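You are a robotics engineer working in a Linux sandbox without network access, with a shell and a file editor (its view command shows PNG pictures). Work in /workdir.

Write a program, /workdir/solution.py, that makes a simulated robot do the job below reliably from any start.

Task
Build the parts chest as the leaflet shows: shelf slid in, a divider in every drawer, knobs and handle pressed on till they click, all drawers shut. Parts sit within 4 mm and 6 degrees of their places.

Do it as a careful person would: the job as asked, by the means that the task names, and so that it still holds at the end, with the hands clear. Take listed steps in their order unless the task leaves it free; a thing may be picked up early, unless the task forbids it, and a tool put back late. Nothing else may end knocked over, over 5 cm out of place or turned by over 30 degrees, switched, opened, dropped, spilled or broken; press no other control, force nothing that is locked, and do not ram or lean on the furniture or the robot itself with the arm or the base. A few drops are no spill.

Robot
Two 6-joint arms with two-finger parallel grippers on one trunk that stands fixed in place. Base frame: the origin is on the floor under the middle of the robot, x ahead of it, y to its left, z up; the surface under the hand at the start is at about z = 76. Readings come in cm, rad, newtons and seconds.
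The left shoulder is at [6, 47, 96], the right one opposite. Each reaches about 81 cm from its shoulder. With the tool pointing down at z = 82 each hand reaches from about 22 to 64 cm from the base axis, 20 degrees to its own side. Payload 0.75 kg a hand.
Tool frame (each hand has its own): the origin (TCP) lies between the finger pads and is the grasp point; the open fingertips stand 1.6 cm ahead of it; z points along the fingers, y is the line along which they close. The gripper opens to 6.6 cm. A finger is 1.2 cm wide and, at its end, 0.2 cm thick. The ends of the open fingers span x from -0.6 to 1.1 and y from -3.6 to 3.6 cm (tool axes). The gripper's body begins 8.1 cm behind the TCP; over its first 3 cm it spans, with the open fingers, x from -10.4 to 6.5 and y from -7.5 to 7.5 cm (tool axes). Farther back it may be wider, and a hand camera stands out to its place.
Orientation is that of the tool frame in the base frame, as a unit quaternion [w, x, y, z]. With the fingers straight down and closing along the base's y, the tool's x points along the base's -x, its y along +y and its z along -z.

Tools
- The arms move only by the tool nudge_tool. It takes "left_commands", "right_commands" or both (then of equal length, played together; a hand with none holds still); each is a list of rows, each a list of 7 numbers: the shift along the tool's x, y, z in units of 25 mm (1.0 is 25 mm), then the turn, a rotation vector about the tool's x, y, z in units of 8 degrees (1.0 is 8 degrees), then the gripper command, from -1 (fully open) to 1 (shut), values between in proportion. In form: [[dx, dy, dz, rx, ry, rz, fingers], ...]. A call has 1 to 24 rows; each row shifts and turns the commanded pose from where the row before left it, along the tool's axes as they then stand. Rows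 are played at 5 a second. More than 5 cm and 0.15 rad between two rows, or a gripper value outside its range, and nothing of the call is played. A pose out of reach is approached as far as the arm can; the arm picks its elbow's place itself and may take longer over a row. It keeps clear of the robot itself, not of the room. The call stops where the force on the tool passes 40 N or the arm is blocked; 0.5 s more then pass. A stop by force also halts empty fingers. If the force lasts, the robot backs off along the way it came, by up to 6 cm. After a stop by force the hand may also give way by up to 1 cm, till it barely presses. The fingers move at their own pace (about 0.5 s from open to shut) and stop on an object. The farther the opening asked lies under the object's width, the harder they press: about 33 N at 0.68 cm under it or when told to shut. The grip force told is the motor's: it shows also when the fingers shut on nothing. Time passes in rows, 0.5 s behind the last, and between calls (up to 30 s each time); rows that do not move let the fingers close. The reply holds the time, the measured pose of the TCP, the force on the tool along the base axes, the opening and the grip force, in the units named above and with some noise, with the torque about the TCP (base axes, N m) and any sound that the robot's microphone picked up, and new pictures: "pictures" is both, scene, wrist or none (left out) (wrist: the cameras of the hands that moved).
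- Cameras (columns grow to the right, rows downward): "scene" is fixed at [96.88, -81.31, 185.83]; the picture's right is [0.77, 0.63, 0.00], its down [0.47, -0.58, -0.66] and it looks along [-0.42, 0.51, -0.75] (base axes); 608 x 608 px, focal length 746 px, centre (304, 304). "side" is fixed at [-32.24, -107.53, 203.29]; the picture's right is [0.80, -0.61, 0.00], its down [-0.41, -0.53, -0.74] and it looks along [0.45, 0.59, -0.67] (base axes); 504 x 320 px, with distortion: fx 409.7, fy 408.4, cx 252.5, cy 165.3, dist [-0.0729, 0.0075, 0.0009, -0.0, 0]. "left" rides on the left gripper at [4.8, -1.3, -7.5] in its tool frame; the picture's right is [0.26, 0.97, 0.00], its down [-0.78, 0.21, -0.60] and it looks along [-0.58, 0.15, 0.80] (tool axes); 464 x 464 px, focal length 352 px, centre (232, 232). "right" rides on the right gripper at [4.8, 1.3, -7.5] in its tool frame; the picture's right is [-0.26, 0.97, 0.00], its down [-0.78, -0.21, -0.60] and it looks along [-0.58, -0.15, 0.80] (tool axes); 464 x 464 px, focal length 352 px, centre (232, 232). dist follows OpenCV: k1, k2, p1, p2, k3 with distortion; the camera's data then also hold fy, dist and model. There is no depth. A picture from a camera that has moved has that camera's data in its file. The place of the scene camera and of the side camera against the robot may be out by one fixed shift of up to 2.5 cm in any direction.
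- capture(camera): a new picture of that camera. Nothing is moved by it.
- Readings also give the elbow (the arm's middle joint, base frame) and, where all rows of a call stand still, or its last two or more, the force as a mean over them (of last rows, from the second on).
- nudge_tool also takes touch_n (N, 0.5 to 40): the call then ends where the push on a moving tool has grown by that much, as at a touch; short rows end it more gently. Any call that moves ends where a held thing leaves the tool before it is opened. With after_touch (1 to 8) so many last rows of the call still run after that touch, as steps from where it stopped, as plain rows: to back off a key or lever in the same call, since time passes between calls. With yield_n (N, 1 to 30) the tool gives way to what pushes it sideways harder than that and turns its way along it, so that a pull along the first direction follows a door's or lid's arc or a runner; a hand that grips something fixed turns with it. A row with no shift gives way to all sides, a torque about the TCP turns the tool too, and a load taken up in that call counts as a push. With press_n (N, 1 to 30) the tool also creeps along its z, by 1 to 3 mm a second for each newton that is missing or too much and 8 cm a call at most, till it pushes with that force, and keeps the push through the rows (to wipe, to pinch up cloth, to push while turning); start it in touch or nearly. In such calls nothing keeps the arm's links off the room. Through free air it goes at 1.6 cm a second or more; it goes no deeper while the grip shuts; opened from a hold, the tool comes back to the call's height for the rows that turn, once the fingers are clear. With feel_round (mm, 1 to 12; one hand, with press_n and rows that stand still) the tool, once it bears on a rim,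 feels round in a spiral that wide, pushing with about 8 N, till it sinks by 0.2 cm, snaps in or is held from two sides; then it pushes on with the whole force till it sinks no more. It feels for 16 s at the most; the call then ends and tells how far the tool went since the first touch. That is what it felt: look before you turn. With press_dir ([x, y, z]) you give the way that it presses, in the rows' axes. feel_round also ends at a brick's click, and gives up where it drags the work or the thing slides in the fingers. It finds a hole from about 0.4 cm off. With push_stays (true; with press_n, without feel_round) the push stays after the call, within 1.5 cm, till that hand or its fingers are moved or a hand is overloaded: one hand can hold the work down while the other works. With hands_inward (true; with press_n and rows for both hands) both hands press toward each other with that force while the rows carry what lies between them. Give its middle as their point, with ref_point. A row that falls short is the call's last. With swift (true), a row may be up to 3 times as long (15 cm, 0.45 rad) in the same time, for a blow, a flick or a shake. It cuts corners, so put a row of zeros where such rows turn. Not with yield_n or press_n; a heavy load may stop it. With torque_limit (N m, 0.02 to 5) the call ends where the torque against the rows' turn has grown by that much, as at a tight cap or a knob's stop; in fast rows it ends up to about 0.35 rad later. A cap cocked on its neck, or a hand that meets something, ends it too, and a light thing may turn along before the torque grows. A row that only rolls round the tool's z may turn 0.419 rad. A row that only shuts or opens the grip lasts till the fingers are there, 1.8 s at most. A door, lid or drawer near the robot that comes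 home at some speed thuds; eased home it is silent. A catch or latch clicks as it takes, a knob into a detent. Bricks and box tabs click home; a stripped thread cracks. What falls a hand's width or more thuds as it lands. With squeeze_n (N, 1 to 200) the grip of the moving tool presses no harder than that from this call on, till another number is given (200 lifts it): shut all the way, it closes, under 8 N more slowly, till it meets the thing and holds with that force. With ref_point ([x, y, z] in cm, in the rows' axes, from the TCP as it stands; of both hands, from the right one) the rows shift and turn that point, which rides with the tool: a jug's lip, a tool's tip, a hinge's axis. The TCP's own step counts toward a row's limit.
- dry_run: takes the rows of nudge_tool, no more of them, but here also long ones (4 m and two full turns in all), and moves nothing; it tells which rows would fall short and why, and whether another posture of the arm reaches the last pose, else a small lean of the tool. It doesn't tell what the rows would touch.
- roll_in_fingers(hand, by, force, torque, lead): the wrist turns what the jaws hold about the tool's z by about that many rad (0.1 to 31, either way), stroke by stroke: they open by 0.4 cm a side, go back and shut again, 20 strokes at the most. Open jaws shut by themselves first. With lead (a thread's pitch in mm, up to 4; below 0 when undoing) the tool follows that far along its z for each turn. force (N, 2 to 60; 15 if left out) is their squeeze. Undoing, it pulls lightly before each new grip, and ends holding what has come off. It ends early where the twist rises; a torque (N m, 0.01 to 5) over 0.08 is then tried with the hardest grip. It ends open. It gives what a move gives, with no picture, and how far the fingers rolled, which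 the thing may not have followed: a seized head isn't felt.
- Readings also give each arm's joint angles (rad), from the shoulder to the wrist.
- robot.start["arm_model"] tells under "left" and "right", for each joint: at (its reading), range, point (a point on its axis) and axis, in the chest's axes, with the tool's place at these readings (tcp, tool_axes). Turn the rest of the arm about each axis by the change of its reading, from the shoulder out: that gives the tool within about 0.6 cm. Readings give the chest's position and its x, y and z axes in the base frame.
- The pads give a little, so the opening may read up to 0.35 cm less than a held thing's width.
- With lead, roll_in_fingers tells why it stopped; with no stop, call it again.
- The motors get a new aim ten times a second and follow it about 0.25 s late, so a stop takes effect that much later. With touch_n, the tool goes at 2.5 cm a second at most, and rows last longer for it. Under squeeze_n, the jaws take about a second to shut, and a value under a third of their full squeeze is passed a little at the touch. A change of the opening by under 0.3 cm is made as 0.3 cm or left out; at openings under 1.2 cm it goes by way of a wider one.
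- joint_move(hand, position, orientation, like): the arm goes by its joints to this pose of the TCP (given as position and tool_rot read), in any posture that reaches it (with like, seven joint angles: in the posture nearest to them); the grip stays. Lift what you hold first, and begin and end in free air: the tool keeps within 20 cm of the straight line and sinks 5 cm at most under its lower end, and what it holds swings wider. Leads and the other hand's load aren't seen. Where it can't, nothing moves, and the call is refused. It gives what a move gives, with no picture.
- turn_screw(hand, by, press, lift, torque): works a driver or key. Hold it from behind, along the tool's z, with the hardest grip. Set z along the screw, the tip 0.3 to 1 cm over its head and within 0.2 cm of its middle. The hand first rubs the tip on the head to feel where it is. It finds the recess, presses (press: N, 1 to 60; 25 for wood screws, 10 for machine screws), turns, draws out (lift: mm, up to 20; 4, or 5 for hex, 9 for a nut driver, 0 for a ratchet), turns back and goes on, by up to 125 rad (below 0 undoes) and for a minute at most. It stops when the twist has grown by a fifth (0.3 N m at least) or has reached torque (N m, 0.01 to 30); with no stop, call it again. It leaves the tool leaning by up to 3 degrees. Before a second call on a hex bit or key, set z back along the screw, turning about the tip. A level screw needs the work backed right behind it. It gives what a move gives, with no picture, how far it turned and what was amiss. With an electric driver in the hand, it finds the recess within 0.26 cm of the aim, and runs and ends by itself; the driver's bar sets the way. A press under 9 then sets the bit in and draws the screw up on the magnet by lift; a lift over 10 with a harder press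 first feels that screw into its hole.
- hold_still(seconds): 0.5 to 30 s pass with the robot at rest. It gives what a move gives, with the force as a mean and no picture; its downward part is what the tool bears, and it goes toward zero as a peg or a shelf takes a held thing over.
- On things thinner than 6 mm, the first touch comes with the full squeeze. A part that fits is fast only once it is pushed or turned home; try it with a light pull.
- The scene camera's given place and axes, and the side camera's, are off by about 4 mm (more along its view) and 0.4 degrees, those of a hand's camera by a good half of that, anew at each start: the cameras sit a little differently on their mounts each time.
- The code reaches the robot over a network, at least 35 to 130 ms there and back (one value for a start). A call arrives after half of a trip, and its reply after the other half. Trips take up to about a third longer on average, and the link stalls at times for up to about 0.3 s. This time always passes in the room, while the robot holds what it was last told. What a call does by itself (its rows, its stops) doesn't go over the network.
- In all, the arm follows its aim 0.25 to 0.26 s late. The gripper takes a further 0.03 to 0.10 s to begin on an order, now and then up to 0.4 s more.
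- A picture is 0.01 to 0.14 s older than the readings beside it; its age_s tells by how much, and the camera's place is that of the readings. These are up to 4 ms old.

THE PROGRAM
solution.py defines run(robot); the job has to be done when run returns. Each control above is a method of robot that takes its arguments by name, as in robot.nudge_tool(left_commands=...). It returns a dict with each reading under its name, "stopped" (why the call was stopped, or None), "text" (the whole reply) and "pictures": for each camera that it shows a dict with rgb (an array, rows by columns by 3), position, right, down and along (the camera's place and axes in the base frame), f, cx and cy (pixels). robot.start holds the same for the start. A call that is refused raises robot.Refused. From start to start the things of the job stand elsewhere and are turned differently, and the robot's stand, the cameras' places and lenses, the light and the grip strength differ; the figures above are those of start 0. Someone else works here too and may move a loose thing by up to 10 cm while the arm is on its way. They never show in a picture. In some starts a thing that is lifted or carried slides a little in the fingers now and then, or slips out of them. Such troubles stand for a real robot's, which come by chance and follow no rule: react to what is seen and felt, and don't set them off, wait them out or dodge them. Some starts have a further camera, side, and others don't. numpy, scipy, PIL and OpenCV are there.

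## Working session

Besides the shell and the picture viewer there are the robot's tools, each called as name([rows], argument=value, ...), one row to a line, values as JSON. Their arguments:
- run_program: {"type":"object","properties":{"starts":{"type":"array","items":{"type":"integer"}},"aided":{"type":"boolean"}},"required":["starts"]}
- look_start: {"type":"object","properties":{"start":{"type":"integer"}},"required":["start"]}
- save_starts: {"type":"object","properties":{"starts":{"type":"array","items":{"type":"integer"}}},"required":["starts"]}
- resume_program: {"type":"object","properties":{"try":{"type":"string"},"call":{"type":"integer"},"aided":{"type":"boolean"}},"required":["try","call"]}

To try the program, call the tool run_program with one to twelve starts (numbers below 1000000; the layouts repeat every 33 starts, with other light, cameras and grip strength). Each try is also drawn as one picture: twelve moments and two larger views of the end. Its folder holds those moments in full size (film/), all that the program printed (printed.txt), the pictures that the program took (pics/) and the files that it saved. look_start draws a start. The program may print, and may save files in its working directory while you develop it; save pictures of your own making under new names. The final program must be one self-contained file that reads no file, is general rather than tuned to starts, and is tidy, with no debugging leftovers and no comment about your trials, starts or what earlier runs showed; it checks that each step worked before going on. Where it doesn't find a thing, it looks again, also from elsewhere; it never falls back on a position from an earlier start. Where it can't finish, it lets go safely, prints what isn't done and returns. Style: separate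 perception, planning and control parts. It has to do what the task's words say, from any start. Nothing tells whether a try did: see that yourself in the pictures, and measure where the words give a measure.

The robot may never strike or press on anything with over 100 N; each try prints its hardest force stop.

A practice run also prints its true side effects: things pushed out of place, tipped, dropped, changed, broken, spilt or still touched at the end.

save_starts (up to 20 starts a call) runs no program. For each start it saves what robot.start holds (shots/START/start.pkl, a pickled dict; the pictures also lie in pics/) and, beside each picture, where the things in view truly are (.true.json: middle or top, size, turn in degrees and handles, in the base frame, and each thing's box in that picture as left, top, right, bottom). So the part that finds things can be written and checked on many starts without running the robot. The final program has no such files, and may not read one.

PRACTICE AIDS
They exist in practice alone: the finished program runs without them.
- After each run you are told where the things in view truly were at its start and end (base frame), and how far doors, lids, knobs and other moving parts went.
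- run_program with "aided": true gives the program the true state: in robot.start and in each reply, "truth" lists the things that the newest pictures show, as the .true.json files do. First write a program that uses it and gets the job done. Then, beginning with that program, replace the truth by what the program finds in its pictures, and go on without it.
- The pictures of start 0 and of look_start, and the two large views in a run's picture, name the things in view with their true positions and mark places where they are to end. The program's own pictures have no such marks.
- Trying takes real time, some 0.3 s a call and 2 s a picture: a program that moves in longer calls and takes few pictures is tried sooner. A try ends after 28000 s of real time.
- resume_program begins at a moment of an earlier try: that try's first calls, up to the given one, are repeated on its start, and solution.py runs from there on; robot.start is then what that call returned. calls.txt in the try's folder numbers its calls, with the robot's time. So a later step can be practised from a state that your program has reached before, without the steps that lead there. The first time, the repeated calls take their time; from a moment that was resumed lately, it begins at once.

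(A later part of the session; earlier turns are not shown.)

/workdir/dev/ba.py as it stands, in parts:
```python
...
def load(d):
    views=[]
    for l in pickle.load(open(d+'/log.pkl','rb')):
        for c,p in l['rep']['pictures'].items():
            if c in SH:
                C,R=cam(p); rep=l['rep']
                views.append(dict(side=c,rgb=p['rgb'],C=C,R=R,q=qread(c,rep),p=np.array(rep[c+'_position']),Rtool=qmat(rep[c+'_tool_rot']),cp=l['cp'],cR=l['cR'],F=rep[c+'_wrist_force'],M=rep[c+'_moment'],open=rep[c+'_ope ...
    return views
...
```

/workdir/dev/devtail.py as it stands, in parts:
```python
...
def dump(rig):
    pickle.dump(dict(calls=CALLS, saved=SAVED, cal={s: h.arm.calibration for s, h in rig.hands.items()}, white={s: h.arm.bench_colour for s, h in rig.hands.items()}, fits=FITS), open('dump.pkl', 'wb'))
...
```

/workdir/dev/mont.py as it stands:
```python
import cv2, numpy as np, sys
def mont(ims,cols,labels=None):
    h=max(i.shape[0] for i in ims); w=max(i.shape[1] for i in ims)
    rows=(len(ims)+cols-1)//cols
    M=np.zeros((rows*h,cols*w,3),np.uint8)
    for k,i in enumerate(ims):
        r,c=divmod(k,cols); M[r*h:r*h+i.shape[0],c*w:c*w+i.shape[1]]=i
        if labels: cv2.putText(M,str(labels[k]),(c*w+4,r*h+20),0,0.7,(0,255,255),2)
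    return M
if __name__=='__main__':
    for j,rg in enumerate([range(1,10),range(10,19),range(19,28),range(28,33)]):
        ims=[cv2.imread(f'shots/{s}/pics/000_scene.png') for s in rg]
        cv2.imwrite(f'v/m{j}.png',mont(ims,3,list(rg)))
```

```bash
cd /workdir/dev; cat src/70* src/75*
```

```text
# ---------------------------------------------------------------------------
# Control: looking for things, taking them and putting them down
# ---------------------------------------------------------------------------

# TCP x, distance to the hand's own side, z; then yaw, pitch and lean toward the middle, in degrees
TOUR = [((36, 3, 101), (5, 0, 0)), ((44, 8, 101), (55, 5, 0)), ((50, 12, 98), (-70, -10, 22)),
        ((50, 12, 102), (35, 14, 0)), ((33, 18, 102), (10, -16, 0)), ((51, 22, 103), (25, 0, 0)),
        ((45, 30, 94), (120, -12, -25)), ((33, 33, 102), (10, -18, 0)), ((43, 42, 103), (15, 10, 0)),
        ((42, 60, 99), (85, -8, -12)), ((35, 54, 102), (0, -10, 6)), ((43, 40, 95), (-80, -5, 12))]
PARKED = ((30, 38, 104), (15, 0, 0))


def stop_pose(hand, stop):
    (x, y, z), (yaw, pitch, lean) = stop
    sign = hand.arm.sign
    return pose((x, sign * y, z), tool_axes(-sign * yaw * DEG, pitch * DEG, -sign * lean * DEG))


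class Lost(Failure):
    """A thing is not where it was believed to be."""

    def __init__(self, thing):
        super().__init__(f"the {thing.shape.name} is not where it was")
        self.thing = thing


class Worker:
    """The robot with what it knows of the bench."""

    def __init__(self, rig):
        self.rig, self.world = rig, None
        self.left, self.right = rig.left, rig.right
        self.arms = [self.left.arm, self.right.arm]

    def tour(self):
        views = []
        for stops in zip(TOUR, TOUR[6:] + TOUR[:6]):
            paths = {hand: [swing(hand.arm, hand.tool, stop_pose(hand, stop))]
                     for hand, stop in zip((self.right, self.left), stops)}
            views += self.rig.views(self.rig.follow(paths, rest=2, pictures="wrist"))
        return views

    def first_survey(self):
        views = self.tour()
        keep("tour", views)
        log("calibration", calibrate({arm.side: arm for arm in self.arms}, views))
        for arm in self.arms:
            arm.bench_colour = bench_colour([view for view in views if view.arm is arm])
        placed, edge, clutter = find_things(views)
        self.world = World([Thing(*entry) for entry in placed], edge, clutter)
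        for rack in self.world.all(RACK):
            self.world.things += [Thing(DIVIDER, rack.frame @ pose((0, y, 0.8), rot_z(math.pi / 2)))
                                  for y in 3.2 * np.arange(-2.5, 3)]
        for hand in (self.left, self.right):
            self.park(hand)

    def other(self, hand):
        return self.left if hand is self.right else self.right

    def travel(self, hand, goal, **options):
        if self.other(hand).held is None and abs(goal[1, 3] - hand.arm.shoulder[1]) > 12:
            self.park(self.other(hand))
        load = None if hand.held is None else apply(hand.hold, hand.held.underside)
        opening = hand.opening if hand.held else max(hand.opening, (1 - hand.grip) / 2 * FULL_OPENING)
        relief = self.world.relief(self.left.held, self.right.held)
        legs = plan_path(hand.arm, relief, hand.tool, goal, opening, load,
                         hand.held is not None and hand.held.shape in (CASE, DRAWER))
        reply = hand.follow(legs, **options)
        if reply["stopped"]:
            raise Failure(reply["stopped"])
        return reply

    def park(self, hand):
        if distance(hand.tool, stop_pose(hand, PARKED)) > 5:
            self.travel(hand, stop_pose(hand, PARKED))

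    def blockers(self, view, *without):
        """What may hide things in a picture, but for the fingers of the hand that took it."""
        return ([entry for entry in self.world.placed(*without) if entry[0] in (CASE, DRAWER, SHELF, DIVIDER)]
                + [(hand_shape(round(hand.opening, 1)), hand.tool) for hand in (self.left, self.right)
                   if hand.arm is not view.arm])

    def measure(self, thing, view, shift=0.3, turn=3 * DEG):
        """Sharpens the pose of a thing that is not in a hand."""
        frame = thing.frame
        if thing.shape is KNOB:
            frame = aim_knob([view], frame @ pose(-X * KNOB_LENGTH / 2))
        ways = level_ways(shift, turn) + (tilting_ways(0.15, 1.5 * DEG) if thing.shape is SHELF
                                          else tilting_ways(0.08, 0.2 * DEG))
        frame, support, count = fit_widely(thing.look, frame, [view], ways, self.blockers(view, thing))
        log("measure", thing.shape.name, desc(frame), dd(thing.frame, frame), round(support, 2), count)
        shot("m", view, thing.placed(frame))
        if support < 0.5:
            raise Lost(thing)
        thing.frame = frame

    def measure_hold(self, hand, view=None):
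        view, thing = view or hand.look(), hand.held
        frame = view.tool @ hand.hold
        ways = held_ways(view.tool, frame, 0.2, 3 * DEG)
        fitted, support, count = fit_widely(thing.look, frame, [view], ways, self.blockers(view, thing))
        log("hold", thing.shape.name, dd(frame, fitted), round(support, 2), count, hand.opening)
        shot("h", view, thing.placed(fitted))
        hand.hold = inverse(view.tool) @ fitted
        thing.frame = fitted

    def close_on(self, hand, thing, grip):
        hand.set_opening(grip.opening)
        views = self.rig.views(self.travel(hand, hovering(thing.frame @ grip.pose), rest=1, pictures="wrist"))
        self.measure(thing, views[0])
        goal = thing.frame @ grip.pose
        near = blend(goal, hovering(goal), 0.7 if thing.shape is DRAWER else 0.5)
        hand.move(near)
        hand.settle(near, 0.15, 3)
        hand.move(goal, 1.0)
        hand.settle(goal, 0.15, 3)
        log("at grip", dd(goal, hand.tool))
        hand.open_to(0)
        st(hand, "closed")
        if not -0.45 < hand.opening - grip.width < 0.25:
            raise Failure(f"missed the {thing.shape.name}")
        hand.held, hand.hold = thing, inverse(hand.tool) @ thing.frame
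        off = difference(hand.hold, inverse(grip.pose))
        hand.hold = nudged(inverse(grip.pose), -off * (1, 0, 1, 0, 1, 0))

    def take(self, hand, thing, grip, lift=1.8):
        log("TAKE", thing.shape.name, hand.side, grip.tips, grip.yaw, grip.pitch, grip.lean)
        self.close_on(hand, thing, grip)
        reply = hand.move(hand.arm.within_reach(shifted(hand.tool, Z * lift)), 1.0, rest=1, pictures="wrist")
        self.measure_hold(hand, self.rig.views(reply)[0])

    def let_go(self, hand, opening):
        hand.open_to(opening)
        hand.held = hand.hold = None
        hand.move(hand.arm.within_reach(hovering(hand.tool)))

    def put(self, hand, frame, opening):
        thing = hand.held
        log("PUT", thing.shape.name, desc(frame))
        above = hand.arm.within_reach(shifted(frame @ inverse(hand.hold), Z * 1.6))
        self.measure_hold(hand, self.rig.views(self.travel(hand, above, rest=1, pictures="wrist"))[0])
        goal = frame @ inverse(hand.hold)
        hand.move(shifted(goal, Z * 0.4), 1.0)
        hand.move(shifted(goal, -Z * 0.1), 0.5)
        landed = hand.tool @ hand.hold
        thing.frame = nudged(frame, difference(frame, landed) * (1, 1, 0, 0, 0, 1))
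        self.let_go(hand, opening)

    def shift(self, thing, worth):
        """Moves a thing, in as many moves as that takes, to a place where worth is low."""
        for _ in range(5):
            move = plan_move(self.arms, self.world, thing, worth)
            if move is None:
                return
            arm, grip, spot = move
            self.take(self.rig.hands[arm.side], thing, grip)
            self.put(self.rig.hands[arm.side], spot, grip.opening)
        raise Blocked(thing)

    def bring(self, thing, onward):
        """Makes a thing ready to be taken in one of the ways (arm, grip, cost of going on); returns that way."""
        self.shift(thing, functools.partial(readiness, onward))
        arm, grip, _ = onward[int(way_costs(onward, self.world.relief(thing), thing.frame[None]).argmin())]
        return self.rig.hands[arm.side], grip
# ---------------------------------------------------------------------------
# Control: bringing a held part into its seat by sight
# ---------------------------------------------------------------------------


class Docking:
    """Steers the part in a hand to its seat on a target that stands on the bench or is in the other hand.

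    way is the direction in which it goes in, and lead its foremost point. The two arms' ideas of
    the room differ a little: anchor is the target's frame as the part's own hand sees it.
    """

    def __init__(self, worker, hand, target, seat, way, lead):
        self.worker, self.hand, self.part, self.target = worker, hand, hand.held, target
        self.seat, self.way, self.lead = seat, way, np.array(lead, float)
        self.anchor, self.doubt = target.frame, 1.0
        self.other = worker.other(hand)
        self.watched = self.other.held is target

    def goal(self, offset):
        """The tool's pose with the part at an offset from its seat."""
        return self.anchor @ shifted(self.seat, offset) @ inverse(self.hand.hold)

    def offset(self):
        """How far the leading point is from its seated place, along the target's axes."""
        self.follow_target()
        here = inverse(self.anchor) @ self.hand.tool @ self.hand.hold
        return apply(here, self.lead) - apply(self.seat, self.lead)

    def follow_target(self):
        if self.other.held is self.target:
            frame = self.other.tool @ self.other.hold
            self.anchor, self.target.frame = frame @ inverse(self.target.frame) @ self.anchor, frame

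    def post_watcher(self, offsets, sights, bearings):
        """Sends the free hand to look at some points of the target, best along one of the bearings."""
        hand, watcher, world = self.hand, self.other, self.worker.world
        tools = [self.goal(offset) for offset in offsets]
        blockers = Solids(world.placed(self.part) + self.part.placed(tools[0] @ hand.hold)
                          + [(hand_shape(round(hand.opening, 1)), tools[0])])
        bodies = [body_balls(hand.arm, tool, hand.opening) for tool in [hand.tool] + tools]
        goal = plan_watch(watcher.arm, world.relief(self.part), blockers, bodies, apply(self.anchor, sights),
                          np.array([self.anchor[:3, :3] @ unit(bearing) for bearing in bearings]))
        log("WATCH", dd(self.anchor, goal @ watcher.arm.mount)[:3])
        watcher.set_opening(FULL_OPENING)
        self.worker.travel(watcher, goal)
        self.watched = True

    def sight(self, spread):
        """Measures the part and the target in the pictures of both hands; returns the pictures."""
        hand, other, part, target = self.hand, self.other, self.part, self.target
        views = self.worker.rig.look(*[hand, other][:1 + self.watched])
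        self.follow_target()
        part.frame = hand.tool @ hand.hold
        slides = held_ways(hand.tool, part.frame, 0.15, 2 * DEG)
        moves = (held_ways(other.tool, target.frame, 0.15, 2 * DEG) if other.held is target
                 else level_ways(spread, 8 * spread * DEG) + tilting_ways(0.06, 0.15 * DEG))
        apart, none = free_ways(0.15 * self.doubt, 0.35 * DEG * self.doubt), np.zeros((6, 6))
        part_ways, target_ways = np.vstack([slides, none, none]), np.vstack([none, moves, none])
        anchor_ways = np.vstack([none, moves, ways_about(apart, part.frame, self.anchor)])
        sightings = []
        for view in views:
            if view.arm is hand.arm:
                pair = [(part.look, part.frame, part_ways), (target.look, self.anchor, anchor_ways)]
            else:
                pair = [(part.look, target.frame @ inverse(self.anchor) @ part.frame,
                         np.vstack([slides, none, -apart])), (target.look, target.frame, target_ways)]
            others = self.worker.blockers(view, part, target)
            sightings += [(shape, frame, view, others + [before[:2]], ways)
                          for (shape, frame, ways), before in zip(pair, pair[::-1])]
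        mix, qualities = fit_together(sightings)
        if not any(support > 0.55 and count >= 10 for support, count in qualities[1::2]):
            raise Lost(target)
        part.frame = nudged(part.frame, mix @ part_ways)
        target.frame, self.anchor = nudged(target.frame, mix @ target_ways), nudged(self.anchor, mix @ anchor_ways)
        if not self.watched:
            target.frame = self.anchor
        hand.hold = inverse(hand.tool) @ part.frame
        if other.held is target:
            other.hold = inverse(other.tool) @ target.frame
        self.doubt = max(0.5, 0.7 * self.doubt)
        report(self, views)
        return views

    def move(self, offset, step=0.8):
        self.follow_target()
        reply = self.hand.move(self.goal(offset), step)
        if reply["stopped"]:
            raise Failure(reply["stopped"])

    def steer(self, offset):
        """Moves the part to an offset from its seat, with its leading point exactly on the line."""
        self.follow_target()
        if distance(self.hand.tool, self.goal(offset)) > 0.5:
            self.move(offset)
        self.hand.settle(self.goal(offset), 0.06, 6, apply(self.hand.hold, self.lead),
                         self.anchor[:3, :3] @ self.way, 0.6 * DEG)
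        log("steer", self.offset() - offset)

    def enter(self, mouth, bite, play, rise=0 * Z):
        """Takes the leading point a bite past the mouth, which lies that far before the seat.

        It has entered when it is seen past the mouth and off the line by less than play.
        """
        for _ in range(5):
            for gap, spread in ((0.8, 0.25), (0.35, 0.1)):
                self.sight(spread)
                self.steer(rise - self.way * (mouth + gap))
            self.move(rise - self.way * (mouth - bite), 0.4)
            self.sight(0.25)
            offset = self.offset() - rise
            depth = offset @ self.way
            log("ENTERED", round(depth + mouth, 2), "of", bite, offset - depth * self.way)
            if depth + mouth > 0.5 * bite and np.linalg.norm(offset - depth * self.way) < play:
                return
            self.move(rise + offset - self.way * (depth + mouth + 1.2))
        raise Failure(f"the {self.part.shape.name} does not go in")

    def push(self, force):
        """Presses the part along its way with about that force, or pulls at it; tells if it clicked."""
        way, point = self.anchor[:3, :3] @ self.way, apply(self.hand.tool @ self.hand.hold, self.lead)
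        rows = {self.hand: self.hand.rows_to_push(force * way, point)}
        if self.other.held is self.target:
            rows[self.other] = self.other.rows_to_push(-force * way, point)
        reply = self.worker.rig.play(rows)
        log("PUSH", force, self.offset(), self.hand.force, self.other.force, extras(reply))
        return "snap" in reply["text"]
```

```bash
cd /workdir/dev; cat src/80*; cat devtail.py e8.py e10.py build.py
```

```text
# ---------------------------------------------------------------------------
# Control: the steps of the leaflet
# ---------------------------------------------------------------------------

STORE_Y = 17.0
PUSHES = {SHELF: Grip((-4.2 - 0.5, 0, -0.4), 0, 36, 0, 0),
          DRAWER: Grip((-DRAWER_END - KNOB_LENGTH - 0.4, 0, 1.5), 0, 36, 0, 0)}


class Builder(Worker):
    """Fits the parts together."""

    @property
    def case(self):
        return self.world.all(CASE)[0]

    def bay_costs(self, relief, frames):
        return 1.5 * np.max([slide_costs(self.left.arm, relief, frames, DRAWER, [bay], DRAWER_GRIPS[5:6])[:, 0]
                             for bay in BAYS[:3:2]], axis=0)

    def shelf_costs(self, relief, frames):
        costs = 1.5 * slide_costs(self.right.arm, relief, frames, SHELF, [SHELF_SEAT], SHELF_GRIPS[3:5]).max(1)
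        good = np.flatnonzero(costs < np.inf)
        costs[good] += np.minimum(self.bay_costs(relief, frames[good]), 4)
        return costs

    def slide_in(self, hand, seat, rise, opening):
        part, case = hand.held, self.case
        docking = Docking(self, hand, case, seat, X, X * part.shape.high[0])
        mouth = seat[0, 3] + part.shape.high[0] - CASE_FRONT
        self.travel(hand, docking.goal(rise * Z - X * (mouth + 1.6)))
        if part.shape is SHELF:
            side = self.other(hand).arm.sign
            sights = [(CASE_FRONT - back, side * 8.2, seat[2, 3] + z) for back in (0.1, 1.5) for z in (0.7, 2, 3.5)]
            docking.post_watcher([-X * mouth, -X * 2], sights, [(1, -0.5 * side, -0.5)])
        docking.enter(mouth, 0.9, 0.5, rise * Z)
        short = shortfall(seat @ inverse(hand.hold), opening)
        docking.move(rise / 2 * Z - X * short)
        docking.move(-X * short)
        docking.sight(0.25)
        offset = docking.offset()
        log("SLID", offset, -short)
        hand.open_to(opening)
        hand.held = hand.hold = None
        self.world.fit(part, case, seat, X * offset[0])
        case.frame = docking.anchor
        hand.move(shifted(hand.tool, case.frame[:3, :3] @ np.array([-4.0, 0, 2.0])))

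    def push_home(self, hand, part):
        case = self.case
        hand.set_opening(0)
        short = part.seat[0, 3] - part.frame[0, 3]
        home = case.frame @ part.seat @ PUSHES[part.shape].pose
        way = case.frame[:3, 0]
        hand.move(shifted(home, -way * (short + 1.2) + Z * 1.0))
        hand.move(shifted(home, -way * (short + 0.6)))
        hand.settle(shifted(home, -way * (short + 0.6)), 0.15, 3)
        for left in (1.0, 0.2, -0.15):
            reply = hand.move(shifted(home, -way * left), 0.5)
            log("push", dd(home, hand.tool), extras(reply))
        hand.move(shifted(home, -way * 3))
        hand.set_opening(FULL_OPENING)
        view = self.rig.views(hand.move(shifted(home, -way * 5 + 3 * Z), rest=2, pictures="wrist"))[0]
        part.frame = part.seat
        self.measure(case, view)
        ways = [np.r_[way * 0.3, 0, 0, 0], np.r_[case.frame[:3, 1] * 0.1, 0, 0, 0], np.r_[Z * 0.03, 0, 0, 0]]
        others = [entry for entry in case.placed() if entry[0] is not KNOB and distance(entry[1], case.frame @ part.seat) > 1]
        frame, support, count = fit_widely(part.look, case.frame @ part.seat, [view], ways, others)
        log("HOME", dd(case.frame @ part.seat, frame), support, count, true_offset(self, part.shape, case, part.seat))
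        shot("home", view, part.placed(frame))
        part.home = True

    def fit_shelf(self):
        shelf, case = self.world.all(SHELF)[0], self.case
        self.shift(case, self.shelf_costs)
        relief = self.world.relief(case, shelf)
        ways = [(arm, grip, cost) for arm in self.arms[1:] for grip, cost in zip(
            SHELF_GRIPS, slide_costs(arm, relief, case.frame[None], SHELF, twins(SHELF_SEAT), SHELF_GRIPS)[0])
            if cost < np.inf]
        hand, grip = self.bring(shelf, ways)
        self.take(hand, shelf, grip)
        if grip.yaw:
            shelf.frame, hand.hold = turned(shelf.frame), turned(hand.hold)
        self.slide_in(hand, SHELF_SEAT, 0.4, grip.opening)
        self.push_home(hand, shelf)

    def fit_divider(self):
        divider = self.world.all(DIVIDER)[0]
        drawers = [drawer for drawer in self.world.all(DRAWER) if not drawer.parts(DIVIDER)]
        drawer = min(drawers, key=lambda thing: self.ease(thing))
        hand = self.right
        at_rack = grip_costs(hand.arm, self.world.relief(divider), divider.frame[None], DIVIDER_GRIPS)[0]
        grips = [(grip, cost) for grip, cost in zip(DIVIDER_GRIPS, at_rack) if cost < np.inf]

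        def costs(relief, frames):
            return np.stack([divider_costs(hand.arm, relief, frames, grip) + cost for grip, cost in grips], 1)

        self.shift(drawer, lambda relief, frames: np.where(frames[:, 1, 3] > -13, costs(relief, frames).min(1), np.inf))
        relief = self.world.relief(drawer, divider)
        grip = grips[int(costs(relief, drawer.frame[None]).argmin())][0]
        turn = np.argmin([pose_costs(hand.arm, relief, (drawer.frame @ seat @ grip.pose)[None], grip.opening)[0]
                          for seat in twins(DIVIDER_SEAT)])
        self.take(hand, divider, grip, 2.0)
        hand.hold = turned(hand.hold, turn * math.pi)
        mouth = DRAWER_TOP - GROOVE[2]
        docking = Docking(self, hand, drawer, DIVIDER_SEAT, -Z, 0 * Z)
        self.travel(hand, docking.goal(Z * (mouth + 1.5)))
        sights = [(GROOVE[0] + x, y, DRAWER_TOP + 0.2) for x in (-0.5, 0.5) for y in (-2.4, 0, 2.4)]
        docking.post_watcher([Z * mouth, 0 * Z], sights, [(1, 0, -0.7), (-1, 0, -0.7)])
        evidence = [facing_evidence(DRAWER, DRAWER_MARKS, docking.anchor if view.arm is hand.arm else drawer.frame, [view],
                                    self.blockers(view, drawer)) for view in docking.sight(0.3)]
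        log("FACING", np.round(evidence, 1))
        if sum(evidence) < 0:
            drawer.frame, docking.anchor, hand.hold = turned(drawer.frame), turned(docking.anchor), turned(hand.hold)
        docking.enter(mouth, 1.3, 0.25)
        docking.move(-Z * 0.05, 0.5)
        docking.sight(0.1)
        log("DOWN", docking.offset())
        self.let_go(hand, grip.opening)
        self.world.fit(divider, drawer, DIVIDER_SEAT)
        view = self.rig.views(hand.open_to(FULL_OPENING, pictures="wrist"))[0]
        self.measure(drawer, view)
        log("DIVIDER", edge_support(DIVIDER, drawer.frame @ DIVIDER_SEAT, [view], [(DRAWER, drawer.frame)]), true_offset(self, DIVIDER, drawer, DIVIDER_SEAT))
        self.shift(drawer, self.stored(self.knob_ways()[0]))

    def ease(self, thing):
        relief = self.world.relief(thing)
        return min(grip_costs(arm, relief, thing.frame[None], GRIPS[thing.shape]).min() for arm in self.arms) + thing.frame[1, 3] / 20

    def stored(self, ways):
        return lambda relief, frames: np.where(frames[:, 1, 3] > STORE_Y, readiness(ways, relief, frames), np.inf)

    def knob_ways(self):
        return ([(self.left.arm, grip, 0.0) for grip in DRAWER_GRIPS if grip.tips[0] > 2 and grip.tips[2] < 2 and grip.pitch in (-20, 42)],
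                [(self.right.arm, grip, (grip.pitch - 22) / 6) for grip in KNOB_GRIPS if grip.yaw == 0 and grip.pitch >= 20])

    def bay_ways(self, bay):
        costs = slide_costs(self.left.arm, self.world.relief(self.case), self.case.frame[None], DRAWER, [bay], DRAWER_GRIPS)[0]
        return [(self.left.arm, grip, cost) for grip, cost in zip(DRAWER_GRIPS, costs) if cost < np.inf]

    def readiest(self, things, ways):
        return min(things, key=lambda thing: (readiness(ways, self.world.relief(thing), thing.frame[None])[0], self.ease(thing)))

    def fit_knob(self):
        drawer_ways, knob_ways = self.knob_ways()
        knob = self.readiest(self.world.all(KNOB), knob_ways)
        drawer = self.readiest([drawer for drawer in self.world.all(DRAWER) if not drawer.parts(KNOB)], drawer_ways)
        holder, drawer_grip = self.bring(drawer, drawer_ways)
        presser, knob_grip = self.bring(knob, knob_ways)
        relief = self.world.relief(drawer, knob)
        cost, frame, seat = plan_meeting(holder.arm, presser.arm, relief, drawer_grip.pose, knob_grip.pose)
        log("MEET", cost, desc(frame), dd(KNOB_SEAT, seat))
        self.take(presser, knob, knob_grip)
        waiting = frame @ seat @ knob_grip.pose
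        self.travel(presser, shifted(waiting, Y * (-18 - waiting[1, 3]) + Z * 2))
        self.take(holder, drawer, drawer_grip)
        self.travel(holder, frame @ inverse(holder.hold))
        self.measure_hold(holder)
        docking = Docking(self, presser, drawer, seat, X, X * PIN_LENGTH)
        self.travel(presser, docking.goal(-X * 4))
        docking.sight(0.25)
        docking.steer(-X * (PIN_LENGTH + 1.5))
        docking.enter(PIN_LENGTH, 0.6, 0.3)
        for force in (5, 10, 15, 20, 26, 32):
            if docking.push(force):
                break
        docking.push(0)
        docking.sight(0.1)
        docking.push(-4)
        docking.push(0)
        presser.open_to(knob_grip.opening)
        presser.held = presser.hold = None
        presser.move(shifted(presser.tool, -drawer.frame[:3, 0] * 5 + Z))
        self.world.fit(knob, drawer, KNOB_SEAT)
        shot("knob", self.rig.views(presser.open_to(FULL_OPENING, pictures="wrist"))[0], drawer.placed())
        self.park(presser)
        ways = [(holder.arm, grip, 0.0) for grip in DRAWER_GRIPS[5:7]]
        spot = plan_put(holder.arm, self.world, drawer, holder.hold, drawer_grip.opening, self.stored(ways))
        self.put(holder, spot, drawer_grip.opening)

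    def fit_drawer(self):
        if not self.case.parts(DRAWER):
            self.shift(self.case, self.bay_costs)
        bay = BAYS[len(self.case.parts(DRAWER))]
        ways = self.bay_ways(bay)
        drawer = self.readiest([d for d in self.world.all(DRAWER) if d.parts(KNOB)], ways)
        hand, grip = self.bring(drawer, ways)
        self.take(hand, drawer, grip)
        self.slide_in(hand, bay, 0.27, grip.opening)
        self.push_home(hand, drawer)

    def fit_handle(self):
        handle, case = self.world.all(HANDLE)[0], self.case
        relief = self.world.relief(handle)

        def costs(arm, grip):
            return [station_costs(arm, relief, case.frame[None], [shifted(seat @ grip.pose, Z * z) for z in (0.3, 3)],
                                  grip.opening)[0] for seat in twins(HANDLE_SEAT)]

        ways = [(arm, grip, min(costs(arm, grip))) for arm in self.arms for grip in LEG_GRIPS]
        log("HANDLE WAYS", [(arm.side[0], grip.yaw, round(grip.pitch), round(cost, 1)) for arm, grip, cost in ways if cost < np.inf])
        hand, grip = self.bring(handle, [way for way in ways if way[2] < np.inf])
        turn = np.argmin(costs(hand.arm, grip))
        self.take(hand, handle, grip, 3.0)
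        hand.hold = turned(hand.hold, turn * math.pi)
        docking = Docking(self, hand, case, HANDLE_SEAT, -Z, -Z * HANDLE_PIN)
        self.travel(hand, docking.goal(Z * 3))
        sights = [(x, y, SOCKET_TOP + 0.4) for x in (-0.6, 0.6) for y in (-SOCKET_Y, SOCKET_Y)]
        docking.post_watcher([Z, 0 * Z], sights, [(0, 1, -0.7), (0, -1, -0.7)])
        docking.sight(0.3)
        docking.enter(HANDLE_PIN, 0.5, 0.3)
        for force in (5, 10, 14, 18, 22):
            if docking.push(force):
                break
        docking.push(0)
        docking.sight(0.1)
        hand.open_to(grip.opening)
        hand.held = hand.hold = None
        hand.move(shifted(hand.tool, -4 * hand.tool[:3, 2] + Z))
        handle.frame = case.frame @ HANDLE_SEAT
        hand, grip = self.bring(handle, [(arm, grip, 0.0) for arm in self.arms for grip in BAR_GRIPS])
        self.close_on(hand, handle, grip)
        docking = Docking(self, hand, case, HANDLE_SEAT, -Z, -Z * HANDLE_PIN)
        for force in (5, 10, 15, 20, 26, 32):
            if docking.push(force):
                break
        docking.push(0)
        self.let_go(hand, grip.opening)
        self.world.fit(handle, case, HANDLE_SEAT)
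        hand.look()
        log("HANDLE", true_offset(self, HANDLE, case, HANDLE_SEAT))
import pickle, time
np.set_printoptions(precision=2, suppress=True, linewidth=200)
CALLS = []
class Spy:
    """logs all calls (without pixels, which the run folder keeps)"""
    def __init__(s, robot): s.r = robot; s.start = robot.start; s.Refused = robot.Refused; s.last = robot.start
    def __getattr__(s, name):
        f = getattr(s.r, name)
        def call(**kw):
            rep = f(**kw); s.last = rep
            CALLS.append((name, kw, {k: v for k, v in rep.items() if k != 'pictures'}))
            return rep
        return call
LOGF = open('log.txt', 'w', buffering=1)
def log(*a): print(f'[{len(CALLS)}]', *a, file=LOGF)
SAVED = {}
def keep(tag, views):
    for v in (views if isinstance(views, list) else [views]):
        SAVED.setdefault(tag, []).append(dict(png=cv2.imencode('.png', v.rgb)[1], side=v.arm.side if v.arm else None, motors=v.motors, opening=v.opening, camera=v.camera, f=v.focal, call=len(CALLS)))
FITS = []
def shot(tag, view, placed=()):
    keep(tag, view); FITS.append((tag, len(SAVED[tag]) - 1, [(s.name, f.copy()) for s, f in placed]))
def desc(F): return np.r_[F[:3, 3], yaw_of(F) / DEG, np.degrees(np.arccos(np.clip(F[2, 2], -1, 1)))]
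def dd(A, B):
    d = difference(np.eye(4), inverse(A) @ B); return np.r_[d[:3], d[3:] / DEG].round(2)
def dump(rig):
    pickle.dump(dict(calls=CALLS, saved=SAVED, cal={s: h.arm.calibration for s, h in rig.hands.items()}, white={s: h.arm.bench_colour for s, h in rig.hands.items()}, fits=FITS), open('dump.pkl', 'wb'))
def truth(rig, name):
    return [t for t in rig.robot.last.get('truth', []) if name in t['name']]
def run(robot):
    rig = Rig(Spy(robot))
    try: experiment(rig)
    except Exception:
        import traceback; log(traceback.format_exc()); print(traceback.format_exc().splitlines()[-1][-150:])
    finally: dump(rig)
def usecal(rig, name):
    for s, c in pickle.load(open('/workdir/dev/' + name, 'rb')).items(): rig.hands[s].arm.set_calibration(c)
def st(h, tag=''):
    log(tag, h.side, 'p', h.tool[:3, 3], 'aim', h.arm.forward(h.aim + h.arm.offsets + h.sag)[:3, 3], 'F', h.force, 'open', h.opening, h.squeeze, h.rig.robot.last['stopped'], *[f'{k}={v}' for k, v in h.rig.robot.last.items() if 'allow' not in k and not k.startswith('left j') and k.split('_')[0] not in ('left', 'right', 'clock', 'text', 'pictures', 'stopped', 'chest position', 'chest axes', 'truth')])
NAMES = {'case': 'case', 'shelf': 'ribbed shelf', 'drawer': 'steel drawer', 'divider': 'drawer divider', 'knob': 'red knob', 'handle': 'handle'}
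def last_truth():
    for n, kw, r in CALLS[::-1]:
        if r.get('truth'): return r['truth']
    return []
def true_of(shape, frame):
    c = apply(frame, shape.middle); T = last_truth(); T = T['things'] if isinstance(T, dict) else T
    T = [t for t in T if NAMES[shape.name] in t['name'] and 'strip' not in t['name']]
    return min(T, key=lambda t: np.linalg.norm(t['centre'] - c)) if T else None
def true_offset(w, shape, target, seat, frame=None):
    """true centre of the part from its seated centre, in the target's axes"""
    a, b = true_of(shape, target.frame @ seat if frame is None else frame), true_of(target.shape, target.frame)
    if not a or not b: return None
    R = target.frame[:3, :3]
    if R[2, 2] > 0.999:
        yaw = (b['yaw'] + 90) * DEG; yaw += math.pi * (abs(wrap(yaw - yaw_of(target.frame))) > 1.6)
        if abs(wrap(yaw - yaw_of(target.frame))) < 0.1: R = rot_z(yaw)
    return (R.T @ (np.array(a['centre']) - b['centre']) + target.shape.middle - apply(seat, shape.middle)).round(2)
def report(d, views):
    est = apply(inverse(d.anchor) @ d.part.frame, d.part.shape.middle) - apply(d.seat, d.part.shape.middle)
    tr = true_offset(None, d.part.shape, d.target, d.seat, d.part.frame)
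    log('SIGHT', d.part.shape.name, 'lead', d.offset(), 'rot', dd(d.anchor @ d.seat, d.part.frame)[3:], 'ERR', None if tr is None else (est - tr).round(2))
    for v in views:
        own = v.arm is d.hand.arm; T = d.anchor if own else d.target.frame
        shot('o' if own else 'w', v, d.target.placed(T) + d.part.placed(T @ inverse(d.anchor) @ d.part.frame))
def extras(r):
    return [l[:200] for l in r['text'].splitlines() if not l.startswith(('left_', 'right_', 'chest', 'clock', 'stops so', 'left joints', 'right joints', 'truth'))]
def experiment(rig):
    b = Builder(rig); b.first_survey()
    for step in (b.fit_shelf, b.fit_divider, b.fit_knob, b.fit_drawer, b.fit_handle):
        log('=====', step.__name__); step()
def experiment(rig):
    b = Builder(rig); b.first_survey(); b.fit_handle()
import glob,sys
def source():
    return '\n\n'.join(open(f).read() for f in sorted(glob.glob('/workdir/dev/src/*.py')))
if __name__=='__main__':
    s=source()
    for t in sys.argv[1:]: s+='\n\n'+open('/workdir/dev/'+t).read()
    open('/workdir/solution.py','w').write(s)
    compile(s,'solution.py','exec')
```

```bash
cd /workdir/dev; cat sim.py fake.py t_plan.py lib.py lg.sh; ls; ls ../runs | tr '\n' ' ' | cut -c1-1500
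```

```text
"""ideal kinematic run of the job's planning on cached worlds: sim.py RUN... """
from t_plan import *
import traceback
LOG=[]
def dd(A,B):
    d=difference(np.eye(4),inverse(A)@B); return np.r_[d[:3],d[3:]/DEG].round(2)
import lib
G=lib.__dict__
G.update(log=lambda *a:LOG.append(' '.join(map(str,a))),shot=lambda *a:None,keep=lambda *a:None,st=lambda *a:None,dd=dd,desc=desc)
class FakeRobot:
    def __init__(s,n): s.start=start_of(n)
class FakeRig(Rig):
    calls=0; width=0
    def play(s,rows,pictures='none',**o):
        s.calls+=1
        for h in rows:
            h.motors=h.aim-h.push-getattr(h,'lead',0); h.opening=max((1-h.grip)/2*6.6,getattr(h,'width',0) if h.grip>.9 else 0)
        return dict(stopped=None,pictures={},text='')
    def views(s,r): return [None]
exec(open('/workdir/dev/fake.py').read())
def run(d,verbose=False):
    LOG.clear(); n=int(d.split('start')[-1]); w,arms=world_of(d)
    rig=FakeRig(FakeRobot(n))
    for k,h in rig.hands.items(): h.arm.set_calibration(arms[k].calibration)
    b=Fake(rig); b.world=w; b.add_dividers(); t=time.process_time()
    try: b.dry(); res='ok'
    except Exception as e: res=f'{type(e).__name__} {e} @'+'>'.join(f.name for f in traceback.extract_tb(e.__traceback__)[2:]); LOG.append(traceback.format_exc())
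    takes=[l.split()[1] for l in LOG if l.startswith('TAKE')]
    print(n,{k:takes.count(k) for k in dict.fromkeys(takes)},f'{time.process_time()-t:.0f}s',rig.calls,res,flush=True)
    open(f'/workdir/v/sim{n}.txt','w').write('\n'.join(LOG))
    return w
def dirs(ns):
    have={int(d.split('start')[-1])%33:d for d in sorted(glob.glob('/workdir/runs/0*_start*'),reverse=True) if os.path.exists(d+'/world.pkl')}
    return [have[n] for n in ns if n in have]
if __name__=='__main__':
    ns=list(eval('np.r_['+sys.argv[1]+']')); ws=[run(d) for d in dirs(ns)]
    cv2.imwrite(f'../v/{sys.argv[2] if len(sys.argv)>2 else "a"}.png',mont([rimg(w) for w in ws],4,ns))
G['fit_edges_real']=G['fit_edges']
class Fake(Builder):
    def measure(s,*a,**k): pass
    def measure_hold(s,hand,view=None): hand.held.frame=hand.tool@hand.hold
    def close_on(s,hand,thing,grip):
        hand.width=grip.width; super().close_on(hand,thing,grip)
    def push_home(s,*a):
        G['fit_edges']=lambda sh,f,*a,**k:(f,1,10)
        try: super().push_home(*a)
        finally: G['fit_edges']=G['fit_edges_real']
    def add_dividers(s):
        for rack in s.world.all(RACK):
            s.world.things += [Thing(DIVIDER, rack.frame @ pose((0, y, 0.8), rot_z(math.pi / 2))) for y in 3.2 * np.arange(-2.5, 3)]
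    def dry(s):
        for h in (s.left,s.right): h.move(stop_pose(h,PARKED))
        for step,n in ((s.fit_shelf,1),(s.fit_divider,6),(s.fit_knob,6),(s.fit_drawer,6)):
            for _ in range(n): G['log']('=====',step.__name__); step()
    def sight(s,hand,target,shift=0):
        hand.held.frame=hand.tool@hand.hold; o=s.other(hand)
        if o.held is target: target.frame=o.tool@o.hold
        s.anchor=target.frame
from lib import *
import lib
STOCK={LEAFLET:1,CASE:1,LONG_STRIP:1,RACK:1,SHORT_STRIP:1,REST:1,DIVIDER:6,DRAWER:6,SHELF:1,KNOB:6,HANDLE:1}
def world_of(d,redo=False):
    f=d+'/world.pkl'
    if redo or not os.path.exists(f):
        D,arms,V=load_run(d); F=Finder(V['tour'][:24])
        for s,n in STOCK.items(): F.find(s,n)
        e=F.bench_edge()
        pickle.dump(([(s.name,T) for s,T in F.known],e,F.clutter(e),{k:a.calibration for k,a in arms.items()},F.blind_spots()),open(f,'wb'))
    T,e,c,cal,*b=pickle.load(open(f,'rb'))
    arms={k:Arm(k,start_of(int(d.split('start')[-1]))) for k in SIDES}
    for k in arms: arms[k].set_calibration(cal[k])
    w=World([Thing(SHAPES[n],F) for n,F in T],e,c)
    if b and len(T)<sum(STOCK.values())-1+len(w.all(REST)): w.blind=b[0]
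    return w,arms
def rimg(w,extra=(),k=.62):
    R=Relief(w.placed()+list(extra),w.clutter)
    im=cv2.applyColorMap(np.clip(np.sqrt(R.heights)*60,0,255).astype(np.uint8),cv2.COLORMAP_JET); im[:,:int((w.edge-26)/.2)]=0
    for sh,F in w.placed()+list(extra):
        if sh in (DRAWER,CASE): cv2.circle(im,tuple(int(c) for c in R.cells(apply(F,(-4.3,0,0)))),3,(255,255,255),-1)
    return cv2.resize(np.ascontiguousarray(im.transpose(1,0,2)[::-1,::-1][20:-30,80:-50]),None,fx=k,fy=k,interpolation=cv2.INTER_AREA)
def dirs(ns):
    have={int(d.split('start')[-1])%33:d for d in sorted(glob.glob('/workdir/runs/0*_start*'),reverse=True) if os.path.exists(d+'/world.pkl')}
    return [have[n] for n in ns if n in have]
import os
os.environ.setdefault('OPENBLAS_NUM_THREADS','1')
import glob,pickle,time,sys,json
for _f in sorted(glob.glob('/workdir/dev/src/*.py')): exec(compile(open(_f).read(),_f,'exec'))
from mont import mont
np.set_printoptions(precision=2,suppress=True,linewidth=200)
def start_of(s): return pickle.load(open(f'/workdir/shots/{s%33}/start.pkl','rb'))
def log_views(d,arms):
    V=[]
    for l in pickle.load(open(d+'/log.pkl','rb')):
        c=l['side']; rep=l['rep']
        if c in rep['pictures']: V.append(View(rep['pictures'][c],arms[c],arms[c].motor_angles(rep),rep[c+'_opening']))
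    return V
def load_run(d):
    D=pickle.load(open(d+'/dump.pkl','rb')); s=int(d.rstrip('/').split('start')[-1])
    arms={k:Arm(k,start_of(s)) for k in SIDES}
    for k in arms: arms[k].set_calibration(D['cal'][k])
    V={}
    for tag,L in D['saved'].items():
        V[tag]=[]
        for e in L:
            rgb=cv2.imdecode(e['png'],1); pic=dict(rgb=rgb,f=e['f'],cx=rgb.shape[1]/2,cy=rgb.shape[0]/2)
            if e['side']: v=View(pic,arms[e['side']],e['motors'],e['opening'])
            else:
                C=e['camera']; v=View(dict(pic,right=C[:3,0],down=C[:3,1],along=C[:3,2],position=C[:3,3]))
            v.call=e['call']; V[tag].append(v)
    for k,a in arms.items():
        if 'white' in D: a.bench_colour=D['white'][k]
        elif 'tour' in V: a.bench_colour=bench_colour([v for v in V['tour'] if v.arm is a])
    return D,arms,V
def bgr(v,scale=1,gamma=1):
    im=(255*(v.rgb[...,::-1]/255.)**gamma).astype(np.uint8)
    return cv2.resize(im,None,fx=scale,fy=scale,interpolation=cv2.INTER_CUBIC) if scale!=1 else im.copy()
def flip(im): return cv2.rotate(im,cv2.ROTATE_180)
def rect(v,o,u,w,ur,wr,ppc=60,gamma=1,grid=True,gain=1):
    """picture of the plane o+a*u+b*w; a to the right, b upward"""
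    o,u,w=map(lambda a:np.array(a,float),(o,u,w))
    a=np.arange(ur[0],ur[1],1/ppc); b=np.arange(wr[1],wr[0],-1/ppc)
    P=o+a[None,:,None]*u+b[:,None,None]*w
    px,_=v.project(P)
    im=cv2.remap(np.clip(bgr(v,1,gamma)*float(gain),0,255).astype(np.uint8),px[...,0].astype(np.float32),px[...,1].astype(np.float32),cv2.INTER_CUBIC)
    if grid:
        for x in np.arange(np.ceil(ur[0]),ur[1]):
            for y in np.arange(np.ceil(wr[0]),wr[1]):
                c=(int(round((x-ur[0])*ppc)),int(round((wr[1]-y)*ppc)))
                cv2.drawMarker(im,c,(255,255,0) if x and y else (0,0,255),cv2.MARKER_CROSS,7,1)
    return im
def draw(v,placed,scale=2,gamma=.8,im=None,mask=False,others=()):
    im=bgr(v,scale,gamma) if im is None else im
    if mask:
        for c in cv2.findContours(cv2.resize(v.clear,None,fx=scale,fy=scale,interpolation=0),cv2.RETR_LIST,cv2.CHAIN_APPROX_SIMPLE)[0]: cv2.polylines(im,[c],True,(255,0,255),1)
    for sh,F in placed:
        P,S=seen_pieces(sh,F,v,Solids([(sh,F)]*sh.opaque+list(others)))
        for a,b in zip(v.project(P-S*.3)[0],v.project(P+S*.3)[0]):
            cv2.line(im,tuple(((a+.5)*scale*16-8).astype(int).tolist()),tuple(((b+.5)*scale*16-8).astype(int).tolist()),(0,255,255),1,cv2.LINE_AA,4)
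    return im
def desc(F): return np.r_[F[:3,3],yaw_of(F)/DEG,np.degrees(np.arccos(np.clip(F[2,2],-1,1)))]
def crop(v,p,half=8,size=280,placed=(),gamma=.9,others=()):
    """crop around 3D point p, about +-half cm"""
    c,d=v.project(np.array(p,float)); r=half*v.focal/d; k=size/(2*r)
    M=np.array([[k,0,size/2-k*c[0]],[0,k,size/2-k*c[1]]])
    im=cv2.warpAffine(bgr(v,1,gamma),M,(size,size),flags=cv2.INTER_CUBIC)
    for sh,F in placed:
        P,S=seen_pieces(sh,F,v,Solids([(sh,F)]*sh.opaque+list(others)))
        for a,b in zip(v.project(P-S*.25)[0],v.project(P+S*.25)[0]):
            cv2.line(im,tuple(((a*k+M[:,2])*16).astype(int).tolist()),tuple(((b*k+M[:,2])*16).astype(int).tolist()),(0,255,255),1,cv2.LINE_AA,4)
    return flip(im)
SHAPES={s.name:s for s in list(globals().values()) if isinstance(s,Shape)}
def things_of(d): return [(SHAPES[n],F) for n,F in pickle.load(open(d+'/things.pkl','rb'))]
#!/bin/bash
# lg.sh RUN [grep -v pattern]
cat /workdir/runs/$1*/log.txt | grep -v "at grip\|closed${2:+\|$2}" | sed 's/  */ /g;s/\[ /[/g;s/ \]/]/g;s/-0\. /0 /g;s/0\. /0 /g;s/ None$//' | cut -c1-${W:-150}
ba.py
base0.py
build.py
cal004.pkl
cal31.pkl
crop.py
devtail.py
dv.py
e1.py
e10.py
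e2.py
e3.py
e4.py
e5.py
e6.py
e7.py
e8.py
e9.py
fake.py
fit1.py
fit2.py
fv.py
kin0.py
lay.py
lg.sh
lib.py
mont.py
plot.py
show.py
sim.py
src
sub.py
sv.py
t.py
t1.py
t_cal.py
t_cal2.py
t_cal3.py
t_calls.py
t_case.py
t_chk.py
t_crop.py
t_face.py
t_find.py
t_h.py
t_h2.py
t_hf.py
t_k.py
t_meet.py
t_plan.py
t_top.py
t_worlds.py
t_x.py
003_start0 004_start0 004_start31 004_start4 004_start9 005_start0 005_start4 006_start31 007_start31 008_start0 008_start1 008_start10 008_start11 008_start2 008_start3 008_start4 008_start5 008_start6 008_start7 008_start8 008_start9 009_start0 009_start12 009_start13 009_start14 010_start0 011_start4 012_start4 013_start11 014_start11 015_start11 016_start11 017_start11 017_start15 017_start16 017_start17 017_start18 017_start19 017_start20 017_start21 017_start22 017_start23 018_start11 018_start4 019_start20 019_start24 019_start25 019_start26 019_start27 019_start28 019_start29 019_start30 019_start31 019_start32 
```

View /workdir/start0/pics/000_scene.png

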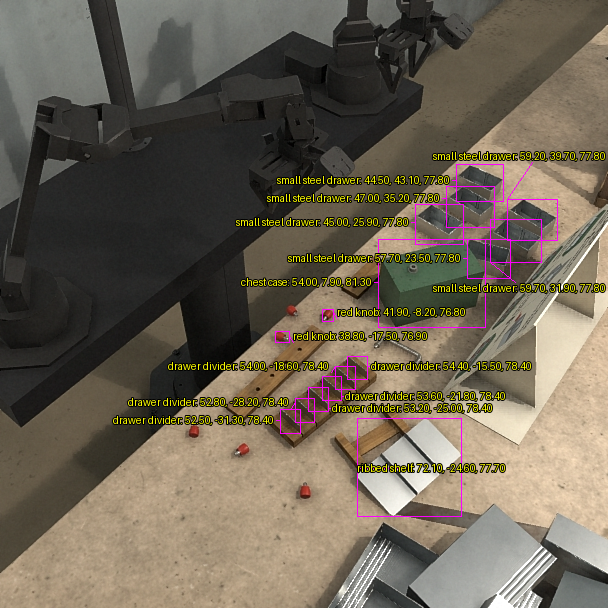

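```bash
cd /workdir/dev; cat > /tmp/x.py <<'E'
import pickle,glob,re,collections
C=collections.Counter()
for d in glob.glob('/workdir/runs/01[4-9]*/dump.pkl'):
    for n,kw,r in pickle.load(open(d,'rb'))['calls']:
        if r['stopped']: C['STOP '+re.sub(r'[-\d.]+','#',r['stopped'])[:200]]+=1
        for l in r['text'].splitlines():
            if not l.startswith(('left_','right_','chest','clock','truth','left joints','right joints')): C[re.sub(r'[-\d.]+','#',l)[:230]]+=1
for k,v in C.most_common(30): print(v,k)
E
python3 /tmp/x.py; cat t_calls.py | head -20
```

```text
190 stops so far: #
63 every row is in reach
5 right hand would fall short: row #, #, #, #, #, #, #, #, #, #, #, #, #, #, #, #, # (row #: joint # at its end (# is at the shoulder); short by # cm and # rad; no clear posture reaches the last pose from here)
5 right hand would fall short: row #, #, #, #, #, #, #, #, #, #, #, #, #, #, #, #, #, #, #, #, #, #, # (row #: joint # at its end (# is at the shoulder); short by # cm and # rad; no clear posture reaches the last pose from here)
5 right hand would fall short: row #, #, #, #, #, #, # (row #: the arm can't take that pose from this posture; short by # cm and # rad; another posture of the arm reaches the last pose)
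5 right hand would fall short: row #, #, #, #, # (row #: joint # at its end (# is at the shoulder); short by # cm and # rad; no clear posture reaches the last pose from here; it does with the tool turned by [#, #, #] rad about the b
5 right hand would fall short: row #, #, #, #, # (row #: joint # at its end (# is at the shoulder); short by # cm and # rad; another posture of the arm reaches the last pose)
5 right hand would fall short: row #, #, #, #, #, #, #, #, #, #, #, #, #, # (row #: joint # at its end (# is at the shoulder); short by # cm and # rad; another posture of the arm reaches the last pose)
4 right hand would fall short: row #, #, #, #, #, #, #, # (row #: the arm is stretched; short by # cm and # rad; no clear posture reaches the last pose from here; it does with the tool turned by [#, #, #] rad about the base axes)
4 heard: snap
4 STOP stopped in row # (left hand): the arm was blocked (arm near the other arm); the commanded pose is now the measured one
4 stopped in row # (left hand): the arm was blocked (arm near the other arm); the commanded pose is now the measured one
3 STOP stopped in row # (left hand): the arm was blocked; the commanded pose is now the measured one
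3 stopped in row # (left hand): the arm was blocked; the commanded pose is now the measured one
2 right hand would fall short: row #, #, #, #, #, #, # (row #: the arm would meet the other arm; short by # cm and # rad; no clear posture reaches the last pose from here; it does with the tool turned by [#, #, #] rad about the base
2 STOP stopped in row # (left hand): the held thing left the tool; the commanded pose is now the measured one
2 stopped in row # (left hand): the held thing left the tool; the commanded pose is now the measured one
1 right hand would fall short: row #, #, # (row #: the arm would meet the other arm; short by # cm and # rad; another posture of the arm reaches the last pose)
1 right hand would fall short: row #, #, #, #, #, #, #, #, #, #, #, #, #, #, #, #, # (row #: the arm would meet the other arm; short by # cm and # rad; no clear posture reaches the last pose from here; it does with the tool turned b
1 right hand would fall short: row #, #, #, #, #, #, #, #, #, #, #, #, #, # (row #: the arm would meet the other arm; short by # cm and # rad; no clear posture reaches the last pose from here)
1 right hand would fall short: row #, #, #, #, #, #, #, # (row #: the arm would meet the other arm; short by # cm and # rad; no clear posture reaches the last pose from here; it does with the tool turned by [#, #, #] rad about the b
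1 right hand would fall short: row #, #, #, #, # (row #: the arm would meet the other arm; short by # cm and # rad; no clear posture reaches the last pose from here; it does with the tool turned by [#, #, #] rad about the base axes)
1 right hand would fall short: row #, #, #, # (row #: the arm would meet the other arm; short by # cm and # rad; no clear posture reaches the last pose from here; it does with the tool turned by [#, #, #] rad about the base axes)
1 left hand out of reach, approached as far as the arm can: row # (row #: the arm would meet the other arm; short by # cm and # rad)
from lib import *
D=pickle.load(open(glob.glob('/workdir/runs/'+sys.argv[1]+'*')[0]+'/dump.pkl','rb'))
for i in eval('np.r_['+sys.argv[2]+']'):
    if i>len(D['calls']): break
    n,kw,r=D['calls'][i-1]
    for s in SIDES:
        if s+'_commands' in kw: print(i,s[0],len(kw[s+'_commands']),r['clock'],r[s+'_position'],r[s+'_opening'],r[s+'_gripper_force'],r[s+'_wrist_force'],r['stopped'] or '',[l[:60] for l in r['text'].splitlines() if 'heard' in l] or '')
```

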